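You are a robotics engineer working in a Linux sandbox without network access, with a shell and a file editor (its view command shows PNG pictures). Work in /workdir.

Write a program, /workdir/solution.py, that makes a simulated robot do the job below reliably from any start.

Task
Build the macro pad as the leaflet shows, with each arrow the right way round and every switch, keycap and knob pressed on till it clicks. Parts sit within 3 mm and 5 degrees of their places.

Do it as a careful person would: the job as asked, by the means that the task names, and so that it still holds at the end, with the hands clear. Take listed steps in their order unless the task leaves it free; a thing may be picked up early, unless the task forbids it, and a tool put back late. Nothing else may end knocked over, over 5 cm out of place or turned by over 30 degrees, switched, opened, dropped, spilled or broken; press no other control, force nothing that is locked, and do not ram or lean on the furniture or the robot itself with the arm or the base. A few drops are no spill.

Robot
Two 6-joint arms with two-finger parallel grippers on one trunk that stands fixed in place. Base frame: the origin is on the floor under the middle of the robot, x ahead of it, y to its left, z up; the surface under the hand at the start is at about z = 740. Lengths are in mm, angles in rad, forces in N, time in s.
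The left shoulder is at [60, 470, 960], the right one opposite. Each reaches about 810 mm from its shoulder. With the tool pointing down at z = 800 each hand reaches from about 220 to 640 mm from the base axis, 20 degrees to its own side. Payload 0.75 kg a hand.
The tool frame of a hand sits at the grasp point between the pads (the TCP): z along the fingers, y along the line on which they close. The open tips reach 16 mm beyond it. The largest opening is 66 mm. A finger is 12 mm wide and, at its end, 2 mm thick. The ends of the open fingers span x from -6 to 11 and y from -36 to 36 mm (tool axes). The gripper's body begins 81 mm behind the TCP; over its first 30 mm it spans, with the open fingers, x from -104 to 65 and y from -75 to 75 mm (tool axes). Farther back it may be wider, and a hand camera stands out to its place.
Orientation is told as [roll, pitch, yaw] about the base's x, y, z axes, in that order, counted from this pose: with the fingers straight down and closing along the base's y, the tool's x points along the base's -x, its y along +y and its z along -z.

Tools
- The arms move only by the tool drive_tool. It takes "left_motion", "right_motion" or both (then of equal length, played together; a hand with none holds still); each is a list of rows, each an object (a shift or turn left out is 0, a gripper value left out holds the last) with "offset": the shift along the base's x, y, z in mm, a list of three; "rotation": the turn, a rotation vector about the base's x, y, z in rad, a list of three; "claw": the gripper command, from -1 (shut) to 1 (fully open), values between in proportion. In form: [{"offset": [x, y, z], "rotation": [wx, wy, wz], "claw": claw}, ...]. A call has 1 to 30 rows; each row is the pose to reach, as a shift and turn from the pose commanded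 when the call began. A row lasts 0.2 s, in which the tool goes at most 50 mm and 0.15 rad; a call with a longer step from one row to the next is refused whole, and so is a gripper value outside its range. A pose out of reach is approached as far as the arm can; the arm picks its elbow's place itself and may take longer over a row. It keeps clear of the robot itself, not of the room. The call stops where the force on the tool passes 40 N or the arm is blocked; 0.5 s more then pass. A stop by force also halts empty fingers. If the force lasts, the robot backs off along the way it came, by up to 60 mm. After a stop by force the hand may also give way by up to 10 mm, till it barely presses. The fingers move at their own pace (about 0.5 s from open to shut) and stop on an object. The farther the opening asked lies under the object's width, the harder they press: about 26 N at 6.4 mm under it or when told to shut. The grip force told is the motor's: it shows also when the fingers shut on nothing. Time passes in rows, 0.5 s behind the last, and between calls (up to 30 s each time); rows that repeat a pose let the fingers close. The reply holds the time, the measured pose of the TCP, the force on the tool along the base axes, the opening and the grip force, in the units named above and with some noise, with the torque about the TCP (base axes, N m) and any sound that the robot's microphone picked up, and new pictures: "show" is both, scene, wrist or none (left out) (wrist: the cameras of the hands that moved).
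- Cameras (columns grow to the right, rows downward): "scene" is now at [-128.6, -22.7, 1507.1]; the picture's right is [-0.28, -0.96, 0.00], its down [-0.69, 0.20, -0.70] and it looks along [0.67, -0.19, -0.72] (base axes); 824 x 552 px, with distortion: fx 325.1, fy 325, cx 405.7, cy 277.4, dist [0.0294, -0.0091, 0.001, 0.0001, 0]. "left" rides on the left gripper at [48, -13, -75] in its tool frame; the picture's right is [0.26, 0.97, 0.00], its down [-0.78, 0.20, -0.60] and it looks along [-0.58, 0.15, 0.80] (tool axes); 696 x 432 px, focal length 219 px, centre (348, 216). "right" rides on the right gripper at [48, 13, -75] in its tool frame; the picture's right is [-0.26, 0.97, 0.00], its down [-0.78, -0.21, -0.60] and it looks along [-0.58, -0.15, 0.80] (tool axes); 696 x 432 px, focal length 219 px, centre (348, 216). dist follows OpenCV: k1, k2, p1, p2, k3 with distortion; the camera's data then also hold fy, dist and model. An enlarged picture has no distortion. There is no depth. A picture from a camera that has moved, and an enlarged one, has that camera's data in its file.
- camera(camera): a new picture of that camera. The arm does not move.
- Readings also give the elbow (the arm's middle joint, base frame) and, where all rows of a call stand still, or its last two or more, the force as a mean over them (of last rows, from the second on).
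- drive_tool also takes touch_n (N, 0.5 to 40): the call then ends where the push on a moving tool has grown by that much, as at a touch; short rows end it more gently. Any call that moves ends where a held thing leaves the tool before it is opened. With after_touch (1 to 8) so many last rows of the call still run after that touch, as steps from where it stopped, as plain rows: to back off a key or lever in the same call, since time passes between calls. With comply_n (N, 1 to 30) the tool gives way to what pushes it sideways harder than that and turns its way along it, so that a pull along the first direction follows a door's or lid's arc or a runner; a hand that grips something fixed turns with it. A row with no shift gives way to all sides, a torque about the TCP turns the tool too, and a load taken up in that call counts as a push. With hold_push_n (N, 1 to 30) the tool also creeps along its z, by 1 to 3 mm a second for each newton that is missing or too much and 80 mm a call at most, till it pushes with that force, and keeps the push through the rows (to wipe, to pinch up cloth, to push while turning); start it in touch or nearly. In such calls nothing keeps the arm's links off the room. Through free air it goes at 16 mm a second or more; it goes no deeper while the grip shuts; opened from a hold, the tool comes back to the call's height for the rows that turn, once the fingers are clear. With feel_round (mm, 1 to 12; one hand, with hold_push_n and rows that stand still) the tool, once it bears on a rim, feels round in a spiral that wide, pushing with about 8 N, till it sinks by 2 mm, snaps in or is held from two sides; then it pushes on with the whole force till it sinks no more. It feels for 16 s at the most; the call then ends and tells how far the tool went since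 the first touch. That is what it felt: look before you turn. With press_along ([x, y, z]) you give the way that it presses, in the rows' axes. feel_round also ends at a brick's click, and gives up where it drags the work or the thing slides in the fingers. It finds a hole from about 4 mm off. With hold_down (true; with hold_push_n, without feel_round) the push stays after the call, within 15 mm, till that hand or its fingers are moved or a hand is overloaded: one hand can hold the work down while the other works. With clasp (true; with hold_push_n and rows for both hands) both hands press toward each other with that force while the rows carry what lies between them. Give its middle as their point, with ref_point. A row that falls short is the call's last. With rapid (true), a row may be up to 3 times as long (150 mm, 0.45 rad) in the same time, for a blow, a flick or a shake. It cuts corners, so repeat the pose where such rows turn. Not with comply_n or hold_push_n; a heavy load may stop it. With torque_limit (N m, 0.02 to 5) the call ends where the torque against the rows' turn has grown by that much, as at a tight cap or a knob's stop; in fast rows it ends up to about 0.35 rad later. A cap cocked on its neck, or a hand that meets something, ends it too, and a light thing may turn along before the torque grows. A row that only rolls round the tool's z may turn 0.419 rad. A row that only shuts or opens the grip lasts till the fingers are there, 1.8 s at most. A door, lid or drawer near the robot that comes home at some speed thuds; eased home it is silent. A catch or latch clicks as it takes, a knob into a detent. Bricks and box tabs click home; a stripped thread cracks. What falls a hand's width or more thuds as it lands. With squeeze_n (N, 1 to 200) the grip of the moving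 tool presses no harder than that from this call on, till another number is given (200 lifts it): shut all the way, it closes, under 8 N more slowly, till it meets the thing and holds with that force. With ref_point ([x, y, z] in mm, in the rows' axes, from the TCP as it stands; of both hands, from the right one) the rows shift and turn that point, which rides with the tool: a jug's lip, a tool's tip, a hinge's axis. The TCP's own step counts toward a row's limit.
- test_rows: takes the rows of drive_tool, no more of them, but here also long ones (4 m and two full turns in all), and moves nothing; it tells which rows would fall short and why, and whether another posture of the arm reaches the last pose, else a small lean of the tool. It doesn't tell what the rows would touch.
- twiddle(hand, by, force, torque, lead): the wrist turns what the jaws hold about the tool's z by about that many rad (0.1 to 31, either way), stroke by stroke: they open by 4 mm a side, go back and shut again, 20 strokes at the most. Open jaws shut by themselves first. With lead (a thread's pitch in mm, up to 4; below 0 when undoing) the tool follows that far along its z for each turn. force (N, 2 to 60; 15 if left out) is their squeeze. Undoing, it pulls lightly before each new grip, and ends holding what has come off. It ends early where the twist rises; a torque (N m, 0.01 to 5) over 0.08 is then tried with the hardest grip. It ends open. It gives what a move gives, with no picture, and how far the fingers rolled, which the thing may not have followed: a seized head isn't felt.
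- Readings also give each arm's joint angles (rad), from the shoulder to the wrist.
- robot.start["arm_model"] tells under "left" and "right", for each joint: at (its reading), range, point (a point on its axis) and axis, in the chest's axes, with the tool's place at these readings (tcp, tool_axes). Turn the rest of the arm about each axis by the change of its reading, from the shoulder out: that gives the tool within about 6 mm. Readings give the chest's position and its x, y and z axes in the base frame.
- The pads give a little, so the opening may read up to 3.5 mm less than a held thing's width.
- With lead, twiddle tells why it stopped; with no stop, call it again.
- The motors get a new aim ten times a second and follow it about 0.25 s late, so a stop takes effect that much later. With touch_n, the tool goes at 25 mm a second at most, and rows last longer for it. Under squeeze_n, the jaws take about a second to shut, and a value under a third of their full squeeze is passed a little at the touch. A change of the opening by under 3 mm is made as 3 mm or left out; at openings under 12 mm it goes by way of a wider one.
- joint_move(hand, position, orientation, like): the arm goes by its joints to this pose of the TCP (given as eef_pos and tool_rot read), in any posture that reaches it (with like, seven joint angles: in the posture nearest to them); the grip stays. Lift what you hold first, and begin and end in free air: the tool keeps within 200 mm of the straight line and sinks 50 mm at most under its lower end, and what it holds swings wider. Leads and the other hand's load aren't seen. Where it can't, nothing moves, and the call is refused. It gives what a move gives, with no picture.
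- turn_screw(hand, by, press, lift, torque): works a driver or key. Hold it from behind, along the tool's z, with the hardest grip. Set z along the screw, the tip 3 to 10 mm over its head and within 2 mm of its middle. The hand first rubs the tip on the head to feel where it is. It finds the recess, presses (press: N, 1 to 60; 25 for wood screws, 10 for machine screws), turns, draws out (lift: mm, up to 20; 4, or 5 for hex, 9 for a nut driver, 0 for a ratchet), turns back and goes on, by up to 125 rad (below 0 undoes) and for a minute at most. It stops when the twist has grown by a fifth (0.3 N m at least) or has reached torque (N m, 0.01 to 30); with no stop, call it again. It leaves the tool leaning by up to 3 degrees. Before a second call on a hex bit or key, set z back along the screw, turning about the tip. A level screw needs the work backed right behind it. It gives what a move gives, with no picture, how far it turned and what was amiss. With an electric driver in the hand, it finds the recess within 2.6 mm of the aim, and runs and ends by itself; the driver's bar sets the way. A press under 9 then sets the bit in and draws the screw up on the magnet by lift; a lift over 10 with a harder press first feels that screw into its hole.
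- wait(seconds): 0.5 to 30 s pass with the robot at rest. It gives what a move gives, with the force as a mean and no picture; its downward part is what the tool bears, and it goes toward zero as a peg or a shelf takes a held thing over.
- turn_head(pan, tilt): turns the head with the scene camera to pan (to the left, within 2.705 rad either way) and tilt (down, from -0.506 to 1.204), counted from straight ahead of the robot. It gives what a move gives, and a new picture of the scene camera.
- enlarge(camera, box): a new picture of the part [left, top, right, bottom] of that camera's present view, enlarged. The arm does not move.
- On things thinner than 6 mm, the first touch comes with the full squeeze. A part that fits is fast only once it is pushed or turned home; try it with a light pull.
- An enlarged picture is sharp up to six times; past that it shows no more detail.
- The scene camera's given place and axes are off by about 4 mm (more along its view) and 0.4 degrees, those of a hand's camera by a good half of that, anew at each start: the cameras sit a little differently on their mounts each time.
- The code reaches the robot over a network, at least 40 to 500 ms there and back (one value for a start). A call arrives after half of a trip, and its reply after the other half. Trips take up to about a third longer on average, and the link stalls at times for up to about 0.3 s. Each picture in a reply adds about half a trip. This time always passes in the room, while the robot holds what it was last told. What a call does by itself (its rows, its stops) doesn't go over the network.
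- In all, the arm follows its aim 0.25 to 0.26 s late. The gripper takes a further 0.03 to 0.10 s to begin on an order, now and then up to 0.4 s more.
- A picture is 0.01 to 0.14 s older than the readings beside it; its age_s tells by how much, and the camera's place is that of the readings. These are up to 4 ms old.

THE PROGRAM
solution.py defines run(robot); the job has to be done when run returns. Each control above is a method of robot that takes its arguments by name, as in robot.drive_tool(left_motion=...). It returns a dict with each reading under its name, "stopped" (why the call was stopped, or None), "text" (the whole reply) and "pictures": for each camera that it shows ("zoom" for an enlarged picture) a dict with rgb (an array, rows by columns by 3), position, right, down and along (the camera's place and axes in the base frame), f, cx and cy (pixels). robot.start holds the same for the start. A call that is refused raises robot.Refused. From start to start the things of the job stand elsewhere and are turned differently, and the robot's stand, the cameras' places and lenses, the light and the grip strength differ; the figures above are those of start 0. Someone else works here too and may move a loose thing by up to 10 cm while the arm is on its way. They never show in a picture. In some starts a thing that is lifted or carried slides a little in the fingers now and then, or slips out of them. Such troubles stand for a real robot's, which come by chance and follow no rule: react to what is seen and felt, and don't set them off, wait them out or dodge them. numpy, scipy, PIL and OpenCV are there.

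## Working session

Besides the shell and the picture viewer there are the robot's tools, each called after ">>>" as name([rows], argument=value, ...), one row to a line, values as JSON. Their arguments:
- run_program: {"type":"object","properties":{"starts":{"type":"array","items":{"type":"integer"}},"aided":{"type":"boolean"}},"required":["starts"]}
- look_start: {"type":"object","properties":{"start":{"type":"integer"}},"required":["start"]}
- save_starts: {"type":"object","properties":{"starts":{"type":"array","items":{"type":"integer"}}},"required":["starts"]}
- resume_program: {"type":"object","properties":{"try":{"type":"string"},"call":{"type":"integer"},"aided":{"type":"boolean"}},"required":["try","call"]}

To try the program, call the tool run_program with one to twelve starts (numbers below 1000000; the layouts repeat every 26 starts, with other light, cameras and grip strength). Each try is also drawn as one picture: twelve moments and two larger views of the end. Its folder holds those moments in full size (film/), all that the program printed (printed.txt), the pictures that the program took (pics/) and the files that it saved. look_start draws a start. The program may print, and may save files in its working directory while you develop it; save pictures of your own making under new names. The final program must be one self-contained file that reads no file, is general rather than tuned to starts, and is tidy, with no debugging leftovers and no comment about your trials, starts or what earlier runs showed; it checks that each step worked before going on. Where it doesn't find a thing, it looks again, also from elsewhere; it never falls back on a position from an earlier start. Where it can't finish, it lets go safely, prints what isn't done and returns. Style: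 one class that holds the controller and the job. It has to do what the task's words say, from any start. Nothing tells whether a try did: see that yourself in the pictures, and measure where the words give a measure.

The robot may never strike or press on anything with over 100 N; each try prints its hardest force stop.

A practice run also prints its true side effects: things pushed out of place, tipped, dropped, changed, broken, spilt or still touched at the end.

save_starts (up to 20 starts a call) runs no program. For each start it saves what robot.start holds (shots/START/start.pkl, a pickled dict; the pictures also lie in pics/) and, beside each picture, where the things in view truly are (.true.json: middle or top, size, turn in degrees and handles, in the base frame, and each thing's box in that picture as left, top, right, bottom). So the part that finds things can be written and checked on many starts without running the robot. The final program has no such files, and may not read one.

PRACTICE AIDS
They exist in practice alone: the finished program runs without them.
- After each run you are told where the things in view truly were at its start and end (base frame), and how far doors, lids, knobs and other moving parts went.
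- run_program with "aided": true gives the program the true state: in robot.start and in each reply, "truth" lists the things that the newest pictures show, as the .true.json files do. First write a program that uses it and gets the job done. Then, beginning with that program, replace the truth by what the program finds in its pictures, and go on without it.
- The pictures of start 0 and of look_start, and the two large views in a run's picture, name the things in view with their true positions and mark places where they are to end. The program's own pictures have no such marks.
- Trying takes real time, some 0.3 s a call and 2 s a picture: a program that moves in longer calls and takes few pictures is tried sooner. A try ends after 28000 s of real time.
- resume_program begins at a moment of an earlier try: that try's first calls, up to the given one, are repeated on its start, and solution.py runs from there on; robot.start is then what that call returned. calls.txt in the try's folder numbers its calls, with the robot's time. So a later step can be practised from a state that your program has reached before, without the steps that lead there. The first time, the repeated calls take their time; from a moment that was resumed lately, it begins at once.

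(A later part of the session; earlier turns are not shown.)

View /workdir/runs/033_start7/m.png

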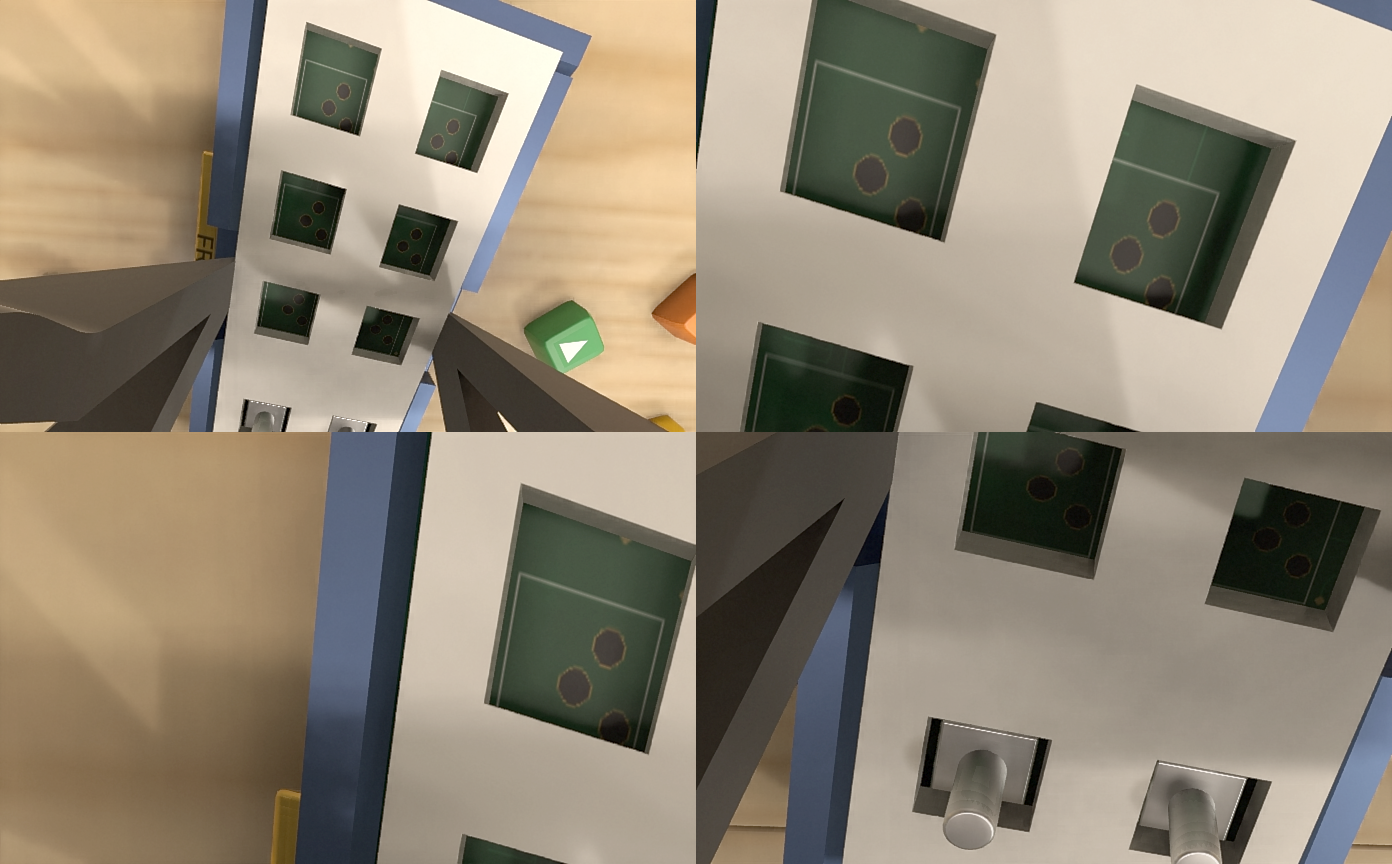

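```bash
cd /workdir && wc -l src/*.py xp.py && cat src/a_geom.py src/b_shapes.py src/c_fit.py
```

```text
   89 src/a_geom.py
  157 src/b_shapes.py
  244 src/c_fit.py
   62 src/d_arm.py
  154 src/e_scene.py
  111 src/f_plan.py
  396 src/m_core.py
  151 src/n_plan.py
  273 src/o_job.py
   84 xp.py
 1721 total
"""Builds the macro pad of the leaflet: board, plate, six switches, six keycaps, two knobs.

Lengths are in mm, angles in rad. A pose is a 4 x 4 matrix. A part's frame has its origin in the middle of its
underside, x to the leaflet's right, y to the leaflet's back and z up.
"""
import itertools

import cv2
import numpy as np
from scipy.spatial import ConvexHull
from scipy.spatial.transform import Rotation

TABLE = 740.0
UP = np.array([0.0, 0.0, 1.0])
DOWNWARD = np.diag([-1.0, 1.0, -1.0, 1.0])


class Record:
    """Some named values."""

    def __init__(self, **values):
        vars(self).update(values)


# ---------------------------------------------------------------- poses

def pose(place=(0, 0, 0), turn=(0, 0, 0)):
    matrix = np.eye(4)
    matrix[:3, :3] = cv2.Rodrigues(np.asarray(turn, float))[0]
    matrix[:3, 3] = place
    return matrix


def flat(x, y, z, yaw=0.0):
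    return pose((x, y, z), (0, 0, yaw))


def inverse(matrix):
    result = np.eye(4)
    result[:3, :3] = matrix[:3, :3].T
    result[:3, 3] = -matrix[:3, :3].T @ matrix[:3, 3]
    return result


def apply(matrix, points):
    return np.asarray(points, float) @ matrix[:3, :3].T + matrix[:3, 3]


def turn_of(matrix):
    return Rotation.from_matrix(matrix[:3, :3]).as_rotvec()


def yaw_of(matrix):
    return np.arctan2(matrix[1, 0] - matrix[0, 1], matrix[0, 0] + matrix[1, 1])


def tilt_of(matrix):
    return np.arccos(np.clip(matrix[2, 2], -1, 1))


def gap(start, end):
    """Shift and turn, along the base axes, that lead from one pose to another."""
    return np.r_[end[:3, 3] - start[:3, 3], turn_of(end[:3, :3] @ start[:3, :3].T)]


def moved(matrix, step):
    """The pose after a shift and a turn about its own origin, both along the base axes."""
    result = pose(turn=step[3:] if len(step) > 3 else (0, 0, 0)) @ matrix
    result[:3, 3] = matrix[:3, 3] + step[:3]
    return result


def raised(matrix, height):
    return moved(matrix, height * UP)


def lever(offset):
    """Turns a small shift and turn of one point of a body into those of another point, this far away."""
    result = np.eye(6)
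    result[:3, 3:] = np.cross(offset, np.eye(3))
    return result


def wrap(angle, period=2 * np.pi):
    return (angle + period / 2) % period - period / 2


def norm(vectors):
    return np.linalg.norm(vectors, axis=-1)


# ---------------------------------------------------------------- shapes of the parts and the fingers

CAP_TINTS = {"red": (1.12, -0.13), "orange": (0.61, -0.82), "yellow": (0.19, -1.42),
             "green": (-0.67, -0.59), "blue": (-0.38, 0.54), "purple": (0.4, 0.63)}
TINTS = {**CAP_TINTS, "gold": (0.24, -0.76), "case": (-0.19, 0.31), "board": (-0.6, -0.38), "grey": (0.04, -0.03)}
CUE_WEIGHTS = {"white": (0, 0.3, 0.7), "dark": (-0.4, -0.4, -0.2), "light": (0.3, 0.3, 0.4), "stem": (1.4, -0.7, -0.7),
               "navy": (-1, 0, 1), "board": (-1, 1, 0), "stripe": (0.7, 0, 0.3), "gold": (0.5, 0.5, -1)}
CUES = ["any", *CUE_WEIGHTS, *CAP_TINTS]

CAP_MARKS = {"red": "dot", "orange": np.pi / 2, "yellow": "square", "green": np.pi, "blue": -np.pi / 2, "purple": 0.0}
KEY_SPOTS = [(x, y) for y in (13.5, -13.5) for x in (-46.0, -21.0, 4.0)]
KNOB_SPOTS = {"gold": (40.0, 13.5), "silver": (40.0, -13.5)}
CASE_FLOOR, CASE_RIM, BOARD_TOP, CAP_SEAT, KNOB_SEAT = 11.9, 20.6, 13.9, 23.3, 21.1
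FINGERTIP = 16.0


def rectangle(width, depth, z, x=0.0, y=0.0):
    return np.array([[x + sx * width / 2, y + sy * depth / 2, z] for sx, sy in ((-1, -1), (1, -1), (1, 1), (-1, 1))])


def block(width, depth, bottom, top, x=0.0, y=0.0):
    return np.r_[rectangle(width, depth, bottom, x, y), rectangle(width, depth, top, x, y)]


def circle(radius, z, x=0.0, y=0.0, count=32):
    angles = np.arange(count) * 2 * np.pi / count
    return np.c_[x + radius * np.cos(angles), y + radius * np.sin(angles), np.full(count, z)]


def rounded(width, radius, z):
    angles = np.arange(4)[:, None] * np.pi / 2 + np.linspace(0, np.pi / 2, 4)
    middles = (width / 2 - radius) * np.array([[1, 1], [-1, 1], [-1, -1], [1, -1]])
    rim = middles[:, None] + radius * np.stack([np.cos(angles), np.sin(angles)], -1)
    return np.c_[rim.reshape(-1, 2), np.full(16, z)]


def planes_of(corners, margin=-0.12):
    planes = np.unique(ConvexHull(corners).equations.round(4), axis=0)
    return planes - [0, 0, 0, margin]


def placed(solids, frame):
    back = inverse(frame)
    return [planes @ back for planes in solids]


def make_shape(solids=(), outlines=(), loops=(), strokes=()):
    """Solids screen what is behind them; outlines of convex bodies, closed loops and open strokes are the edges."""
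    corners, lines, hulls = [], [], []
    for kind, items in (("outline", outlines), ("loop", loops), ("stroke", strokes)):
        for points, cue in items:
            members = np.arange(len(points)) + len(corners)
            corners.extend(points)
            if kind == "outline":
                hulls.append((members, CUES.index(cue)))
            else:
                pairs = list(zip(members, np.roll(members, -1)))
                lines.extend((a, b, CUES.index(cue)) for a, b in (pairs if kind == "loop" else pairs[:-1]))
    return Record(corners=np.array(corners, float), lines=np.array(lines, int).reshape(-1, 3), outlines=hulls,
                  solids=[planes_of(points) for points in solids])


def combined(members):
    """One shape from several, each given with its pose."""
    whole = Record(corners=np.zeros((0, 3)), lines=np.zeros((0, 3), int), outlines=[], solids=[])
    for shape, frame in members:
        first = len(whole.corners)
        whole.corners = np.r_[whole.corners, apply(frame, shape.corners)]
        whole.lines = np.r_[whole.lines, shape.lines + [first, first, 0]]
        whole.outlines += [(ring + first, cue) for ring, cue in shape.outlines]
        whole.solids += placed(shape.solids, frame)
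    return whole


def plate_shape():
    body = block(124, 56, 0, 5)
    holes = [rectangle(14.5, 14.5, 5, *spot) for spot in KEY_SPOTS]
    holes += [rectangle(14, 14, 5, *spot) for spot in KNOB_SPOTS.values()]
    return make_shape([body], [], [(body[4:], "white")] + [(hole[::-1], "white") for hole in holes])


def board_shape():
    body = block(124, 56, 0, 2)
    cans = [block(12, 12, 2, 7, *spot) for spot in KNOB_SPOTS.values()]
    shafts = [np.r_[circle(3, 2, *spot, 12), circle(3, 18.6, *spot, 12)] for spot in KNOB_SPOTS.values()]
    return make_shape([body] + cans + shafts, [(body, "board")] + [(shaft, "any") for shaft in shafts],
                      [(rectangle(14, 14, 2, *spot), "stripe") for spot in KEY_SPOTS]
                      + [(can[4:], "any") for can in cans] + [(shaft[12:], "any") for shaft in shafts])


def case_shape():
    long, wide, x, y, bevel, notch = 69.3, 35.3, 62.3, 28.3, 2.0, 15.0
    floor, rim, low = CASE_FLOOR, CASE_RIM, CASE_RIM - bevel
    bar = block(59.4, 4.5, 0, floor, 0, -wide - 2.25)
    solids = [block(2 * long, 2 * wide, 0, floor), bar]
    lines = []
    strokes = [([[notch, wide, floor], [-notch, wide, floor]], "navy"),
               ([[-notch, -wide, floor], [notch, -wide, floor]], "navy")]
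    for sx in (1, -1):
        end = ((long, floor), (long, rim), (x + bevel, rim), (x, low), (x, floor))
        side = ((wide, floor), (wide, rim), (y + bevel, rim), (y, low), (y, floor))
        solids.append(np.array([[sx * a, b, z] for b in (-wide, wide) for a, z in end]))
        lines += [[[sx * a, -b, z], [sx * a, b, z]] for (a, z), (b, _) in zip(end[1:], side[1:])]
        strokes.append((sx * np.array([[long, -wide, 0], [long, wide, 0], [-long, wide, 0]]), "dark"))
        for sy in (1, -1):
            solids.append(np.array([[sx * a, sy * b, z] for a in (notch, long) for b, z in side]))
            lines += [[[sx * notch, sy * b, z] for b, z in side], [[sx * long, sy * wide, z] for z in (0, rim)]]
            lines += [[[sx * notch, sy * b, z], [sx * a, sy * b, z]]
                      for a, b, z in ((long, wide, rim), (x, y, low), (x, y, floor))]
    return make_shape(solids, [(bar, "gold")], [], strokes + [(line, "any") for line in lines])


def switch_shape():
    foot = np.r_[rounded(13.8, 0.5, 0.15), rounded(13.8, 0.5, 5)]
    flange = block(15.4, 15.4, 5.1, 6.4)
    housing = np.r_[rounded(13.2, 1, 6.4), rounded(13.4, 1, 10.2), rounded(12.6, 0.7, 11.05), rounded(11.5, 0.05, 11.4)]
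    stem = [block(3.9, 1.1, 11.4, 15), block(1.1, 3.9, 11.4, 15)]
    return make_shape([foot, flange, housing] + stem,
                      [(foot, "dark"), (flange, "dark"), (housing, "any")] + [(bar, "stem") for bar in stem])


def cap_shape(colour):
    top, mark = 11.4, CAP_MARKS[colour]
    body = np.r_[rounded(18.2, 2.6, 0), rounded(18, 2.6, 2.4), rounded(15.8, 2.4, top - 0.6), rounded(14, 1.5, top)]
    if mark == "dot":
        loop = (circle(3.4, top), "white")
    elif mark == "square":
        loop = (rectangle(6.1, 6.1, top), "dark")
    else:
        base = 0.6 * abs(np.sin(mark)) - 4.05
        loop = (apply(flat(0, 0, top, mark), [[3.95, 0, 0], [base, 4.35, 0], [base, -4.35, 0]]), "white")
    return make_shape([body], [(body, colour)], [loop])


def knob_shape():
    body = np.r_[circle(9.5, 0), circle(9.5, 14.9), circle(9.3, 15.4), circle(8.8, 15.6)]
    return make_shape([body], [(body, "any")], [(body[-32:], "any")])


def finger_points(points, side, opening):
    """Points of a finger, given as x, depth behind its tip's gripping edge and z, in the tool frame."""
    return np.asarray(points, float) * [1, side, 1] + [0, side * opening / 2, 0]


def fingertips_shape(opening):
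    rim = [[-8.4, 2.0, -4], [-1.4, 0, 16], [8.5, 0, 16], [8.5, 1.4, 16], [12.7, 10.1, -4]]
    return make_shape(strokes=[(finger_points(rim, side, opening), "any") for side in (1, -1)])


def finger_solids(opening, margin):
    wedge = [[x, depth, z] for z, xs, depths in ((16, (-1.4, 8.5), (0, 1.4)), (-39, (-20.6, 20), (5.5, 24)))
             for x in xs for depth in depths]
    root = [[x, depth, z] for x, z in ((-24, -39), (20, -39), (27, -45), (28, -54), (20, -90), (-18, -90))
            for depth in (6.2, 27)]
    return [planes_of(finger_points(part, side, opening), margin) for side in (1, -1) for part in (wedge, root)]


# ---------------------------------------------------------------- pictures and edge fitting

def view_of(picture):
    frame = np.eye(4)
    frame[:3, :3] = Rotation.from_matrix(np.c_[picture["right"], picture["down"], picture["along"]]).as_matrix()
    frame[:3, 3] = picture["position"]
    return Record(rgb=np.asarray(picture["rgb"]), frame=frame, f=float(picture["f"]),
                  middle=np.array([picture["cx"], picture["cy"]]) - 0.5, cues={}, screens=[])


def project(view, points):
    local = (np.asarray(points, float) - view.frame[:3, 3]) @ view.frame[:3, :3]
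    return view.f * local[..., :2] / np.maximum(local[..., 2:], 1.0) + view.middle


def rays(view, pixels):
    pixels = np.asarray(pixels, float)
    return np.concatenate([(pixels - view.middle) / view.f, np.ones_like(pixels[..., :1])], -1) @ view.frame[:3, :3].T


def cropped(view, points, margin):
    """The part of a view round some points, with a margin in pixels."""
    pixels, size = project(view, points), np.array(view.rgb.shape[1::-1])
    left, top = np.clip(pixels.min(0) - margin, 0, size - 16).astype(int)
    right, bottom = np.clip(pixels.max(0) + margin, (left + 16, top + 16), size).astype(int)
    return Record(**{**vars(view), "rgb": view.rgb[top:bottom, left:right], "middle": view.middle - (left, top), "cues": {}})


def stitched(views):
    """One view from several enlarged pictures of a camera that stood still."""
    f = min(view.f for view in views)
    spans = [(np.array([(0, 0), view.rgb.shape[1::-1]]) - view.middle) * f / view.f for view in views]
    middle = -np.min(spans, (0, 1))
    width, height = (np.max(spans, (0, 1)) + middle).astype(int)
    rgb = np.zeros((height, width, 3), np.uint8)
    for view in views:
        warp = np.c_[f / view.f * np.eye(2), middle - f / view.f * view.middle]
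        cv2.warpAffine(view.rgb, warp, (width, height), rgb, borderMode=cv2.BORDER_TRANSPARENT)
    return Record(rgb=rgb, frame=views[0].frame, f=f, middle=middle, cues={}, screens=[])


def on_level(view, pixels, height):
    ray = rays(view, pixels)
    return view.frame[:3, 3] + ray * ((height - view.frame[2, 3]) / np.minimum(ray[..., 2:], -1e-3))


def inside(view, pixels, margin=0):
    rows, columns = view.rgb.shape[:2]
    return np.all((pixels >= margin) & (pixels <= [columns - 1 - margin, rows - 1 - margin]), axis=-1)


def hidden(points, eye, solids):
    """Which points are screened from the eye by one of the convex solids (given by their planes)."""
    result = np.zeros(len(points), bool)
    for planes in solids:
        start = points @ planes[:, :3].T + planes[:, 3]
        slope = (planes[:, :3] @ eye + planes[:, 3]) - start
        cross = -start / np.where(np.abs(slope) < 1e-9, 1e-9, slope)
        enter = np.where(slope < 0, cross, 0).max(1)
        leave = np.where(slope >= 0, cross, 1).min(1)
        result |= np.maximum(enter, 0) < leave
    return result


def edge_points(view, shape, frame, spacing):
    """Visible points on a shape's edges, about `spacing` pixels apart; an edge's cue is higher on its left."""
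    world = apply(frame, shape.corners)
    pixels = project(view, world)
    chains = [(shape.lines[:, :2], shape.lines[:, 2])] if len(shape.lines) else []
    for members, cue in shape.outlines:
        ring = members[cv2.convexHull(pixels[members].astype(np.float32), clockwise=True, returnPoints=False)[:, 0]]
        chains.append((np.c_[ring, np.roll(ring, -1)], np.full(len(ring), cue)))
    ends, cues = (np.concatenate(column) for column in zip(*chains))
    along = pixels[ends[:, 1]] - pixels[ends[:, 0]]
    length = np.minimum(norm(along), 2000)
    total = np.cumsum(length)
    marks = np.arange(spacing / 2, total[-1], spacing)
    which = np.searchsorted(total, marks)
    share = 1 - (total[which] - marks) / length[which]
    ends, cues, along = ends[which], cues[which], along[which]
    local = shape.corners[ends[:, 0]] * (1 - share[:, None]) + shape.corners[ends[:, 1]] * share[:, None]
    world = apply(frame, local)
    eye = view.frame[:3, 3]
    keep = inside(view, project(view, world), 3) & ((world - eye) @ view.frame[:3, 2] > 20)
    keep[keep] = ~hidden(local[keep], apply(inverse(frame), eye), shape.solids)
    keep[keep] = ~hidden(world[keep], eye, view.screens)
    normal = np.c_[along[:, 1], -along[:, 0]] / norm(along)[:, None]
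    return Record(local=local[keep], normal=normal[keep], cues=cues[keep], ends=ends[keep], share=share[keep])


def cue_image(view, cue, blur):
    """The picture as one cue sees it, in logarithmic units so that the light's strength drops out."""
    name = CUES[cue]
    if (name, blur) not in view.cues:
        smooth = cv2.GaussianBlur(view.rgb.astype(np.float32), (0, 0), blur)
        view.cues[name, blur] = cue_value(name, np.log(smooth + 14))
    return view.cues[name, blur]


def cue_value(name, logs):
    if name == "any":
        return logs
    if name in CAP_TINTS:
        tint = np.stack([logs[..., 0] - logs[..., 1], logs[..., 2] - logs[..., 1]], -1)
        return -np.minimum(norm(tint - np.float32(CAP_TINTS[name])), 0.9)
    return logs @ np.float32(CUE_WEIGHTS[name])


def responses(view, pixels, normal, cues, offsets, blur):
    """Edge strength at the given offsets along each point's normal."""
    result = np.zeros((len(pixels), len(offsets)), np.float32)
    tangent = np.c_[-normal[:, 1], normal[:, 0]]
    half = max(1.0, blur)
    for cue in np.unique(cues):
        group = cues == cue
        image = cue_image(view, cue, blur)

        def profile(shift):
            line = pixels[group, None] + (offsets + shift)[None, :, None] * normal[group, None]
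            spots = [(line + side * tangent[group, None]).astype(np.float32) for side in (-1.5 * half, 0, 1.5 * half)]
            return sum(cv2.remap(image, spot, None, cv2.INTER_LINEAR, borderMode=cv2.BORDER_REPLICATE)
                       for spot in spots) / 3

        if CUES[cue] == "stripe":
            wide = 1.5 * half + 1
            result[group] = profile(0) - np.maximum(profile(wide), profile(-wide))
        elif CUES[cue] == "any":
            result[group] = 0.6 * norm(profile(half) - profile(-half))
        else:
            result[group] = profile(half) - profile(-half)
    return result


def find_edges(view, shape, frame, reach, spacing):
    """For each visible edge point, the four best edges of the picture within `reach` pixels along its normal."""
    points = edge_points(view, shape, frame, spacing)
    points.pixels = project(view, apply(frame, points.local))
    blur = 0.8 if reach < 7 else 1.5
    step = blur / 1.6
    offsets = step * np.arange(-int(reach / step) - 1, int(reach / step) + 2)
    strength = responses(view, points.pixels, points.normal, points.cues, offsets, blur)
    before, here, after = strength[:, :-2], strength[:, 1:-1], strength[:, 2:]
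    peaks = np.where((here >= before) & (here > after) & (here > 0.02), here, 0)
    fine = offsets[1:-1] + step * 0.5 * (after - before) / np.maximum(2 * here - before - after, 1e-6)
    best = np.argsort(-peaks, axis=1)[:, :4]
    peaks = np.take_along_axis(peaks, best, 1)
    points.offsets = np.where(peaks > 0, np.take_along_axis(fine, best, 1), 99.0)
    points.merit = peaks / (peaks + 0.08) * np.sqrt(peaks / np.maximum(peaks[:, :1], 1e-6))
    return points


def match(view, points, frame, width):
    """Distance of each point to the edge that suits it best, and a weight that fades with that distance."""
    shift = np.sum((project(view, apply(frame, points.local)) - points.pixels) * points.normal, 1)
    misses = points.offsets - shift[:, None]
    weights = points.merit / (1 + (misses / width) ** 2) ** 2
    best = np.argmax(weights, 1)[:, None]
    return np.take_along_axis(misses, best, 1)[:, 0], np.take_along_axis(weights, best, 1)[:, 0]


def pixel_slopes(view, points, frame):
    """How each point moves along its normal with a shift and a turn of the frame."""
    world = apply(frame, points.local)
    local = (world - view.frame[:3, 3]) @ view.frame[:3, :3]
    depth = local[:, 2:]
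    slope = np.c_[points.normal, -np.sum(points.normal * local[:, :2] / depth, 1)] * view.f / depth
    slope = slope @ view.frame[:3, :3].T
    return np.c_[slope, np.cross(world - frame[:3, 3], slope)]


def fit(views, shape, start, spread, reaches=(12, 6, 3), prior=None):
    """Refines a pose on the edges in some views. `spread` is the prior's covariance, or its six deviations."""
    spread = np.asarray(spread, float)
    stiffness = np.linalg.inv(spread) if spread.ndim == 2 else np.diag(spread ** -2.0)
    prior = start if prior is None else prior
    frame, system = start, stiffness
    for reach in reaches:
        found = [find_edges(view, shape, frame, reach, 4.0) for view in views]
        for width in np.geomspace(reach / 2, max(reach / 5, 0.9), 5):
            system, pull = stiffness.copy(), stiffness @ gap(frame, prior)
            for view, points in zip(views, found):
                miss, weight = match(view, points, frame, width)
                slopes = pixel_slopes(view, points, frame)
                weighted = slopes.T * (weight / (4 + 2 * width ** 2))
                system += weighted @ slopes
                pull += weighted @ miss
            frame = moved(frame, np.linalg.solve(system, pull))
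    weights = np.concatenate([match(view, points, frame, 2.0)[1] for view, points in zip(views, found)])
    return Record(frame=frame, score=float(weights.mean()) if len(weights) > 12 else 0.0, count=len(weights),
                  firmness=system - stiffness, pull=stiffness @ gap(prior, frame))


def search(view, shape, starts, reach, coarse=3, keep=3):
    """Slides the edges of each starting pose over the picture; gives the best few poses, shifted sideways."""
    small = shrunk(view, coarse)
    span = int(reach / coarse) + 1
    size = 2 * span + 1
    results = []
    for start in starts:
        points = edge_points(small, shape, start, 3.0)
        if len(points.cues) < 12:
            continue
        pixels = np.rint(project(small, apply(start, points.local))).astype(int)
        sectors = np.rint(np.arctan2(points.normal[:, 1], points.normal[:, 0]) * 8 / np.pi).astype(int) % 16
        votes = np.zeros((size, size), np.float32)
        for (column, row), cue, sector in zip(pixels, points.cues, sectors):
            votes += edge_map(small, cue, sector, span)[row:row + size, column:column + size]
        _, top, _, spot = cv2.minMaxLoc(votes)
        depth = (start[:3, 3] - view.frame[:3, 3]) @ view.frame[:3, 2]
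        shift = view.frame[:3, :2] @ (np.array(spot) - span) * depth / small.f
        results.append((top / (len(pixels) + 10), moved(start, shift)))
    return [frame for _, frame in sorted(results, key=lambda result: -result[0])[:keep]]


def shrunk(view, factor):
    if ("shrunk", factor) not in view.cues:
        rgb = cv2.resize(view.rgb, None, fx=1 / factor, fy=1 / factor, interpolation=cv2.INTER_AREA)
        view.cues["shrunk", factor] = Record(rgb=rgb, frame=view.frame, f=view.f / factor, cues={},
                                             middle=(view.middle + 0.5) / factor - 0.5)
    small = view.cues["shrunk", factor]
    small.screens = view.screens
    return small


def edge_map(view, cue, sector, border):
    """How well each pixel suits an edge of this cue whose normal points into one of 16 sectors."""
    key = ("map", cue, sector, border)
    if key not in view.cues:
        image = cue_image(view, cue, 0.7)
        right, down = np.cos(sector * np.pi / 8), np.sin(sector * np.pi / 8)
        slope_right, slope_down = (cv2.Sobel(image, cv2.CV_32F, *order) / 4 for order in ((1, 0), (0, 1)))
        across, along = right * slope_right + down * slope_down, right * slope_down - down * slope_right
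        if CUES[cue] == "any":
            strength = 0.6 * (norm(across) - norm(along))
        elif CUES[cue] == "stripe":
            strength = 2 * (image - cv2.GaussianBlur(image, (0, 0), 2))
        else:
            strength = across - np.abs(along)
        strength = np.maximum(strength, 0)
        merit = cv2.GaussianBlur(cv2.dilate(strength / (strength + 0.15), np.ones((2, 2))), (0, 0), 0.7)
        view.cues[key] = np.pad(merit.astype(np.float32), border)
    return view.cues[key]
```

```bash
cd /workdir && cat src/d_arm.py src/e_scene.py src/f_plan.py
```

```text
# ---------------------------------------------------------------- the arms' kinematics

def arm_of(model, chest):
    """The six joints of an arm in the base frame, with the tool's pose at the model's joint angles."""
    used = [index for index, (low, high) in enumerate(model["range"]) if high > low]
    points, axes = apply(chest, model["point"])[used], np.array(model["axis"])[used] @ chest[:3, :3].T
    tool = np.eye(4)
    tool[:3, :3] = Rotation.from_matrix(np.array(model["tool_axes"]).T).as_matrix()
    tool[:3, 3] = model["tcp"]
    tool = chest @ tool
    links = norm(np.diff([points[1], points[2], points[4], tool[:3, 3]], axis=0))
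    arm = Record(points=points, axes=axes / norm(axes)[:, None], tool=tool, shoulder=points[1], links=links,
                 at=np.array(model["at"])[used], limits=np.array(model["range"])[used])
    arm.zero = arm.at[:5] - bends(arm, tool)
    return arm


def chain(arm, angles):
    """The tool's pose at these joint angles, and its shift and turn per radian of each joint."""
    frame, points, axes = np.eye(4), [], []
    for point, axis, angle in zip(arm.points, arm.axes, angles - arm.at):
        points.append(apply(frame, point))
        axes.append(frame[:3, :3] @ axis)
        turn = pose(turn=axis * angle)
        turn[:3, 3] = point - turn[:3, :3] @ point
        frame = frame @ turn
    tool = frame @ arm.tool
    return tool, np.c_[np.cross(axes, tool[:3, 3] - points), axes].T


def wrist_of(arm, tool):
    """The wrist's middle as seen from the shoulder."""
    return tool[:3, 3] - arm.links[2] * tool[:3, 2] - arm.shoulder


def bends(arm, tool):
    """The first five joint angles, up to constants, from the triangle of shoulder, elbow and wrist."""
    upper, lower, _ = arm.links
    wrist = wrist_of(arm, tool)
    span = min(norm(wrist), upper + lower - 1)
    bearing, slope = np.arctan2(wrist[1], wrist[0]), np.arcsin(wrist[2] / norm(wrist))
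    rise = slope + np.arccos((upper ** 2 + span ** 2 - lower ** 2) / (2 * upper * span))
    fall = slope - np.arccos((lower ** 2 + span ** 2 - upper ** 2) / (2 * lower * span))
    ahead, left, up = tool[:3, 2] @ (flat(0, 0, 0, bearing) @ pose(turn=(0, -fall, 0)))[:3, :3]
    side = np.sign(arm.axes[0, 2])
    return np.array([side * bearing, -rise, rise - fall, side * np.arctan2(left, -up), np.arccos(np.clip(ahead, -1, 1))])


def solve(arm, tool):
    """The joint angles for a pose of the tool, with the elbow up."""
    angles = np.r_[bends(arm, tool) + arm.zero, 0.0]
    reached, slopes = chain(arm, angles)
    angles[5] = gap(reached, tool)[3:] @ slopes[3:, 5]
    scale = np.array([1, 1, 1, 200, 200, 200.0])
    for _ in range(2):
        reached, slopes = chain(arm, angles)
        slopes = slopes * scale[:, None]
        step = np.linalg.solve(slopes.T @ slopes + 4 * np.eye(6), slopes.T @ (gap(reached, tool) * scale))
        angles = angles + np.clip(step, -0.02, 0.02)
    return angles


# ---------------------------------------------------------------- finding things on the bench

BENCH_CORNER, BENCH_CELLS, CELL = np.array([220.0, -480.0]), (340, 480), 2.0


def bench_points(cells, height):
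    cells = np.asarray(cells, float)
    return np.concatenate([BENCH_CORNER + CELL * cells, np.full(cells.shape[:-1] + (1,), height)], -1)


def bench_cells(points):
    cells = np.clip(np.rint((points[..., :2] - BENCH_CORNER) / CELL), 0, np.subtract(BENCH_CELLS, 1)).astype(int)
    return cells[..., 0], cells[..., 1]


def bench_pixels(view, height):
    return project(view, bench_points(np.moveaxis(np.indices(BENCH_CELLS), 0, -1), height)).astype(np.float32)


def disc(radius):
    return cv2.getStructuringElement(cv2.MORPH_ELLIPSE, (2 * round(radius / CELL) + 1,) * 2)


def grown(mask, radius):
    return cv2.dilate(mask.astype(np.uint8), disc(radius)) > 0


def share_within(mask, radius, beyond=0):
    """For each cell, the share of the mask in a disc or a ring round it."""
    window = disc(radius).astype(np.float32)
    if beyond:
        window -= np.pad(disc(beyond), (len(window) - len(disc(beyond))) // 2)
    return cv2.filter2D(mask.astype(np.float32), -1, window / window.sum(), borderType=cv2.BORDER_CONSTANT)


def bench_map(view, height):
    """A view laid out from above on a level: its tints, its brightness against the wood's, and where it shows wood."""
    pixels = bench_pixels(view, height)
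    logs = cv2.remap(cue_image(view, 0, 1.3), pixels, None, cv2.INTER_LINEAR)
    seen = inside(view, pixels, 2) & (logs[..., 1] > 2.7)
    tint = logs[..., ::2] - logs[..., 1:2]
    wooden = seen & (norm(tint - (0.15, -0.26)) < 0.15)
    offset, light = tint - np.median(tint[wooden], 0), logs[..., 1] - np.median(logs[wooden, 1])
    wooden = seen & (offset[..., 1] > -0.3) & (offset[..., 1] < 0.14) & (np.abs(offset[..., 0]) < 0.2) & (light > -0.9)
    redness = share_within(np.where(wooden, offset @ (1, 0.45), 0), 6) / np.maximum(share_within(wooden, 6), 0.3)
    return Record(tint=tint, light=light, seen=seen, wood=wooden, bare=wooden & (redness < 0.035), height=height)


def tinted(bench, name, radius):
    return bench.seen & (norm(bench.tint - TINTS[name]) < radius)


def peaks_of(bench, merit, least, count):
    peaks = []
    while len(peaks) < count and merit.max() > least:
        row, column = np.unravel_index(merit.argmax(), merit.shape)
        peaks.append((bench_points((row, column), bench.height), merit.max()))
        cv2.circle(merit, (int(column), int(row)), int(14 / CELL), 0, -1)
    return peaks


def small_leads(bench, thing, known):
    """Places where the colours of a small part show, with bare bench or known things round them."""
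    grey = tinted(bench, "grey", 0.14) & (bench.light < 0.2) & ~bench.wood
    stems = share_within(bench.seen & (bench.tint[..., 0] > 0.42) & (bench.tint[..., 1] > -0.45), 4)
    if thing.kind == "switch":
        merit = share_within(grey, 8) * np.minimum(8 * cv2.dilate(stems, disc(6)), 1)
    elif thing.name == "silver":
        merit = share_within(grey, 8) * (cv2.dilate(stems, disc(6)) < 0.03)
    else:
        merit = share_within(tinted(bench, thing.name, 0.3), 8)
    return peaks_of(bench, merit * (share_within(bench.wood | known, 26, 18) > 0.65) * ~known, 0.3, 12)


def large_leads(bench, thing):
    """Middle and direction of the patches that have a large part's colour and about its size."""
    if thing.kind == "plate":
        mask = tinted(bench, "grey", 0.12) & (bench.light > 0.1)
    else:
        mask = tinted(bench, thing.kind, 0.24)
    mask = cv2.morphologyEx(cv2.morphologyEx(mask.astype(np.uint8), cv2.MORPH_CLOSE, disc(2)), cv2.MORPH_OPEN, disc(2))
    leads = []
    for outline in cv2.findContours(mask, cv2.RETR_EXTERNAL, cv2.CHAIN_APPROX_NONE)[0]:
        corners = bench_points(cv2.boxPoints(cv2.minAreaRect(outline))[:, ::-1], bench.height)
        short, long = sorted(np.diff(corners[:3], axis=0), key=norm)
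        if 35 < norm(short) < 130 and 80 < norm(long) < 190:
            leads.append((corners.mean(0), np.arctan2(long[1], long[0])))
    return leads


def fit_on_level(view, shape, starts, reach, spread):
    """The best fit near any of some poses, all of one height, that may be `reach` mm off."""
    scale, height = view.f / norm(starts[0][:3, 3] - view.frame[:3, 3]), starts[0][2, 3]
    results = [Record(frame=starts[0], score=0.0)]
    for start in search(view, shape, starts, reach * scale, int(1 + reach * scale / 15), 6):
        start[:3, 3] = on_level(view, project(view, start[:3, 3]), height)
        results.append(fit([view], shape, start, spread, (8, 5, 3) if reach * scale > 15 else (5, 3)))
    return max(results, key=lambda found: found.score)


def distinct(sightings, least):
    """The sightings that are good enough and not of the same thing, the best first."""
    kept = []
    for found in sorted(sightings, key=lambda found: -found.score):
        if found.score >= least and all(norm(gap(found.frame, other.frame)[:3]) > 12 for other in kept):
            kept.append(found)
    return kept


def find_small(view, bench, thing, known):
    """All sightings of a kind of small part."""
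    sightings = []
    for place, merit in small_leads(bench, thing, known):
        starts = [flat(*place[:2], TABLE, yaw) for yaw in np.arange(0, 2 * np.pi / thing.symmetry - 0.01, np.pi / 8)]
        part = cropped(view, place + block(50, 50, -10, 10), 8)
        sightings.append(fit_on_level(part, thing.shape, starts, 7, [5, 5, 0.1, 0.002, 0.002, 0.3]))
        sightings[-1].score *= min(1.0, 0.3 + merit)
    return distinct(sightings, 0.2)


def find_large(view, bench, thing):
    """All sightings of the case, which stands on the bench, or of the board or plate, which may lie on something."""
    sightings = []
    for place, yaw in large_leads(bench, thing):
        if thing.kind == "case":
            starts = [flat(*place[:2], TABLE, yaw + turn + skew) for turn in (0, np.pi) for skew in np.linspace(-0.15, 0.15, 7)]
            spread = [9, 9, 0.1, 0.002, 0.002, 0.1]
        else:
            starts = [flat(*place, yaw + turn + skew) @ pose(turn=(roll, pitch, 0)) for turn in (0, np.pi)
                      for skew in (-0.08, 0, 0.08) for roll in (-0.3, 0, 0.3) for pitch in (-0.18, 0, 0.18)]
            spread = [9, 9, 5, 0.2, 0.2, 0.1]
        sightings.append(fit_on_level(cropped(view, place + block(190, 190, -15, 25), 8), thing.shape, starts, 14, spread))
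    return distinct(sightings, 0.2)


def covered(view, height, bodies):
    """The cells of a level that these bodies (sets of points) hide in a view, with a margin."""
    mask = np.zeros(view.rgb.shape[:2], np.uint8)
    for points in bodies:
        cv2.fillConvexPoly(mask, cv2.convexHull(project(view, points).astype(np.int32)), 1)
    return cv2.remap(mask, bench_pixels(view, height), None, cv2.INTER_NEAREST) > 0


def clutter_of(bench, known):
    """A guess at the height of all that is neither bare bench nor a part: half as high as it reaches in the view."""
    other = (~bench.bare & ~grown(known, 4)).astype(np.uint8)
    wooden = cv2.morphologyEx(other & bench.wood, cv2.MORPH_OPEN, disc(4))
    other = cv2.morphologyEx(cv2.morphologyEx(other & ~bench.wood, cv2.MORPH_OPEN, np.ones((2, 2))), cv2.MORPH_CLOSE, disc(4))
    other = (other > 0) | grown(wooden, 10)
    runs = np.cumsum((~other).ravel("F") | (np.arange(other.size) % len(other) == 0))
    reach = CELL * np.bincount(runs)[runs].reshape(other.shape, order="F")
    return np.where(other, np.where(bench.seen, np.maximum(0.5 * reach, 12), 12), 0).astype(np.float32)


# ---------------------------------------------------------------- grasps, reach and room

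TILTS = 0.15 * np.arange(-5, 6)
DETOUR, OUT_OF_REACH = 4.0, 1000.0


def grasps_at(places, low):
    """Poses of the tool on a part for each place (x, y, yaw) and each tilt, the fingertips' lowest corner at `low`."""
    return np.array([[flat(x, y, low + 4.6 * abs(np.sin(tilt)) + 2.5 * np.cos(tilt), yaw) @ pose(turn=(0, tilt, 0))
                      @ DOWNWARD @ flat(-3, 0, 2.5 - FINGERTIP) for tilt in TILTS] for x, y, yaw in places])


def all_round(count, x=0.0, y=0.0):
    return [(x, y, yaw) for yaw in np.arange(count) * 2 * np.pi / count]


def kind(boxes, width, grasps, least, symmetry=1, drop=0.0, lean=0.0):
    """Boxes are given as middle, half size and rounding; `least` is the score that a sighting needs. A part that
    snaps on is tipped by `lean` to find its seat, and then sinks by `drop`."""
    return dict(boxes=np.array(boxes, float), width=width, grasps=grasps, least=least, symmetry=symmetry, drop=drop, lean=lean)


CASE_WALLS = [place for side in (1, -1) for turn in (0, np.pi)
              for place in ((side * 65.8, 0, turn + np.pi / 2), (-23, side * 31.8, turn))]
SHAFTS = all_round(12, *KNOB_SPOTS["gold"]) + all_round(12, *KNOB_SPOTS["silver"])
KINDS = {
    "case": kind([(0, 0, 10.3, 69.3, 35.3, 10.3, 0), (0, -37, 6, 30, 3, 6, 0)], 7.0, grasps_at(CASE_WALLS, 14.4), 0.38),
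    "board": kind([(0, 0, 1, 62, 28, 1, 0), (40, 0, 9.3, 6, 19.5, 9.3, 0)], 6.0, grasps_at(SHAFTS, 9.0), 0.42),
    "plate": kind([(0, 0, 2.5, 62, 28, 2.5, 0)], 56.0, grasps_at(all_round(2), 0.6), 0.5),
    "switch": kind([(0, 0, 5.8, 7.3, 7.3, 5.8, 0)], 13.5, grasps_at(all_round(4), 7.0), 0.44, 4, 5.0, 0.14),
    "cap": kind([(0, 0, 5.6, 8.5, 8.5, 5.6, 2.4)], 18.0, grasps_at(all_round(4), 2.6), 0.52, 4, 2.9, 0.14),
    "knob": kind([(0, 0, 7.8, 9.5, 9.5, 7.8, 9.5)], 19.0, grasps_at(all_round(16), 4.5), 0.44, 16, 10.0, 0.3),
}


def strain(arm, tools, lean=0.0, caution=1.0):
    """How awkward poses are for an arm: stretched out, with the wrist straight, or rolled near its stop."""
    upper, lower, hand = arm.links
    along, closing, tip = tools[..., :3, 2], tools[..., :3, 1], tools[..., :3, 3] - arm.shoulder
    cost = 0.0
    for angle in {0.0, lean}:
        outward = tip * [1, 1, 0] / norm(tip[..., :2])[..., None]
        ahead = np.sum(along * outward, -1, keepdims=True)
        pointing = along + (np.cos(angle) - 1) * (ahead * outward + along * UP) \
            + np.sin(angle) * (ahead * UP - along[..., 2:] * outward)
        wrist = tip - hand * pointing
        span = norm(wrist)
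        fall = np.arcsin(wrist[..., 2] / span) - np.arccos(np.minimum((lower ** 2 + span ** 2 - upper ** 2) / (2 * lower * span), 1))
        forearm = wrist * [1, 1, 0] * (np.cos(fall) / norm(wrist[..., :2]))[..., None] + np.sin(fall)[..., None] * UP
        hinge = np.cross(forearm, pointing)
        pitch = np.arctan2(norm(hinge), np.sum(forearm * pointing, -1))
        roll = np.arccos(np.clip(np.sum(hinge * closing, -1) / np.maximum(norm(hinge), 1e-6), -1, 1))
        spare = upper + lower - span
        awkward = np.maximum((80 - spare) / 30, 0) ** 2 + np.maximum((0.65 - pitch) / 0.18, 0) ** 2 + (roll / 3) ** 2
        possible = (spare > 8 + 8 * caution) & (span > 230) & (pitch > 0.2 + 0.12 * caution) & (roll < 2.95 - 0.12 * caution)
        cost = np.maximum(cost, np.where(possible, awkward, OUT_OF_REACH))
    return cost


def hand_points(opening):
    """Points on the fingers and on the gripper's body, in the tool frame."""
    fingers = [(x, side * (opening / 2 + depth), FINGERTIP - up) for side in (1, -1) for up in (0, 5, 10, 16, 24, 34, 46)
               for x in np.linspace(-1.4 - 0.35 * up, 8.5 + 0.21 * up, 3) for depth in (0.1 * up, 1.4 + 0.43 * up)]
    body = [(x, y, -81) for x in (-104, -50, 0, 65) for y in (-75, 0, 75)] + [(60, y, -60) for y in (-25, 25)]
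    return np.array(fingers + body)


def distance_to(points, boxes):
    """From points to the nearest of some boxes."""
    rounding = boxes[:, 6]
    beyond = np.abs(points[..., None, :] - boxes[:, :3]) - boxes[:, 3:6] + rounding[:, None] * [1, 1, 0]
    sideways = norm(np.maximum(beyond[..., :2], 0)) - rounding
    return np.hypot(np.maximum(sideways, 0), np.maximum(beyond[..., 2], 0)).min(-1)


def crowding(tools, opening, things, clutter):
    """How near the hand comes to things, to other clutter and, with its body, to the bench."""
    points = hand_points(opening) @ np.swapaxes(tools[..., :3, :3], -1, -2) + tools[..., None, :3, 3]
    clear = np.minimum(points[..., -14:, 2].min(-1) - TABLE - 25, 9)
    for thing in things:
        clear = np.minimum(clear, distance_to(apply(inverse(thing.frame), points), thing.boxes).min(-1))
    cost = 3 * np.maximum((6 - clear) / 4, 0) ** 2 + 30 * (clear < 0.4)
    for radius, weight in ((0, 6), (6, 2), (14, 0.7)):
        heights = cv2.dilate(clutter, disc(radius))[bench_cells(points)]
        cost = cost + weight * np.any((heights > 0) & (points[..., 2] < TABLE + heights), -1)
    return cost


def footprint(boxes):
    """Points all over the ground plan of some boxes."""
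    return np.array([(x + a, y + b, 0) for x, y, _, long, wide, _, _ in boxes
                     for a in np.linspace(-long, long, int(long / 5) + 2) for b in np.linspace(-wide, wide, int(wide / 5) + 2)])


def room_map(things, clutter, front):
    """For each cell of the bench, the distance to the nearest thing, clutter or the bench's front."""
    taken = (clutter > 0).astype(np.uint8)
    taken[:int((front - BENCH_CORNER[0]) / CELL)] = 1
    for thing in things:
        rows, columns = bench_cells(apply(thing.frame, footprint(thing.boxes)))
        cv2.fillConvexPoly(taken, cv2.convexHull(np.c_[columns, rows].astype(np.int32)), 1)
    return CELL * cv2.distanceTransform(1 - taken, cv2.DIST_L2, 5)


def level_frames(places, yaws):
    frames = np.tile(np.eye(4), (len(places), 1, 1))
    frames[:, :3, :3] = Rotation.from_rotvec(np.outer(yaws, UP)).as_matrix()
    frames[:, :3, 3] = places
    return frames
```

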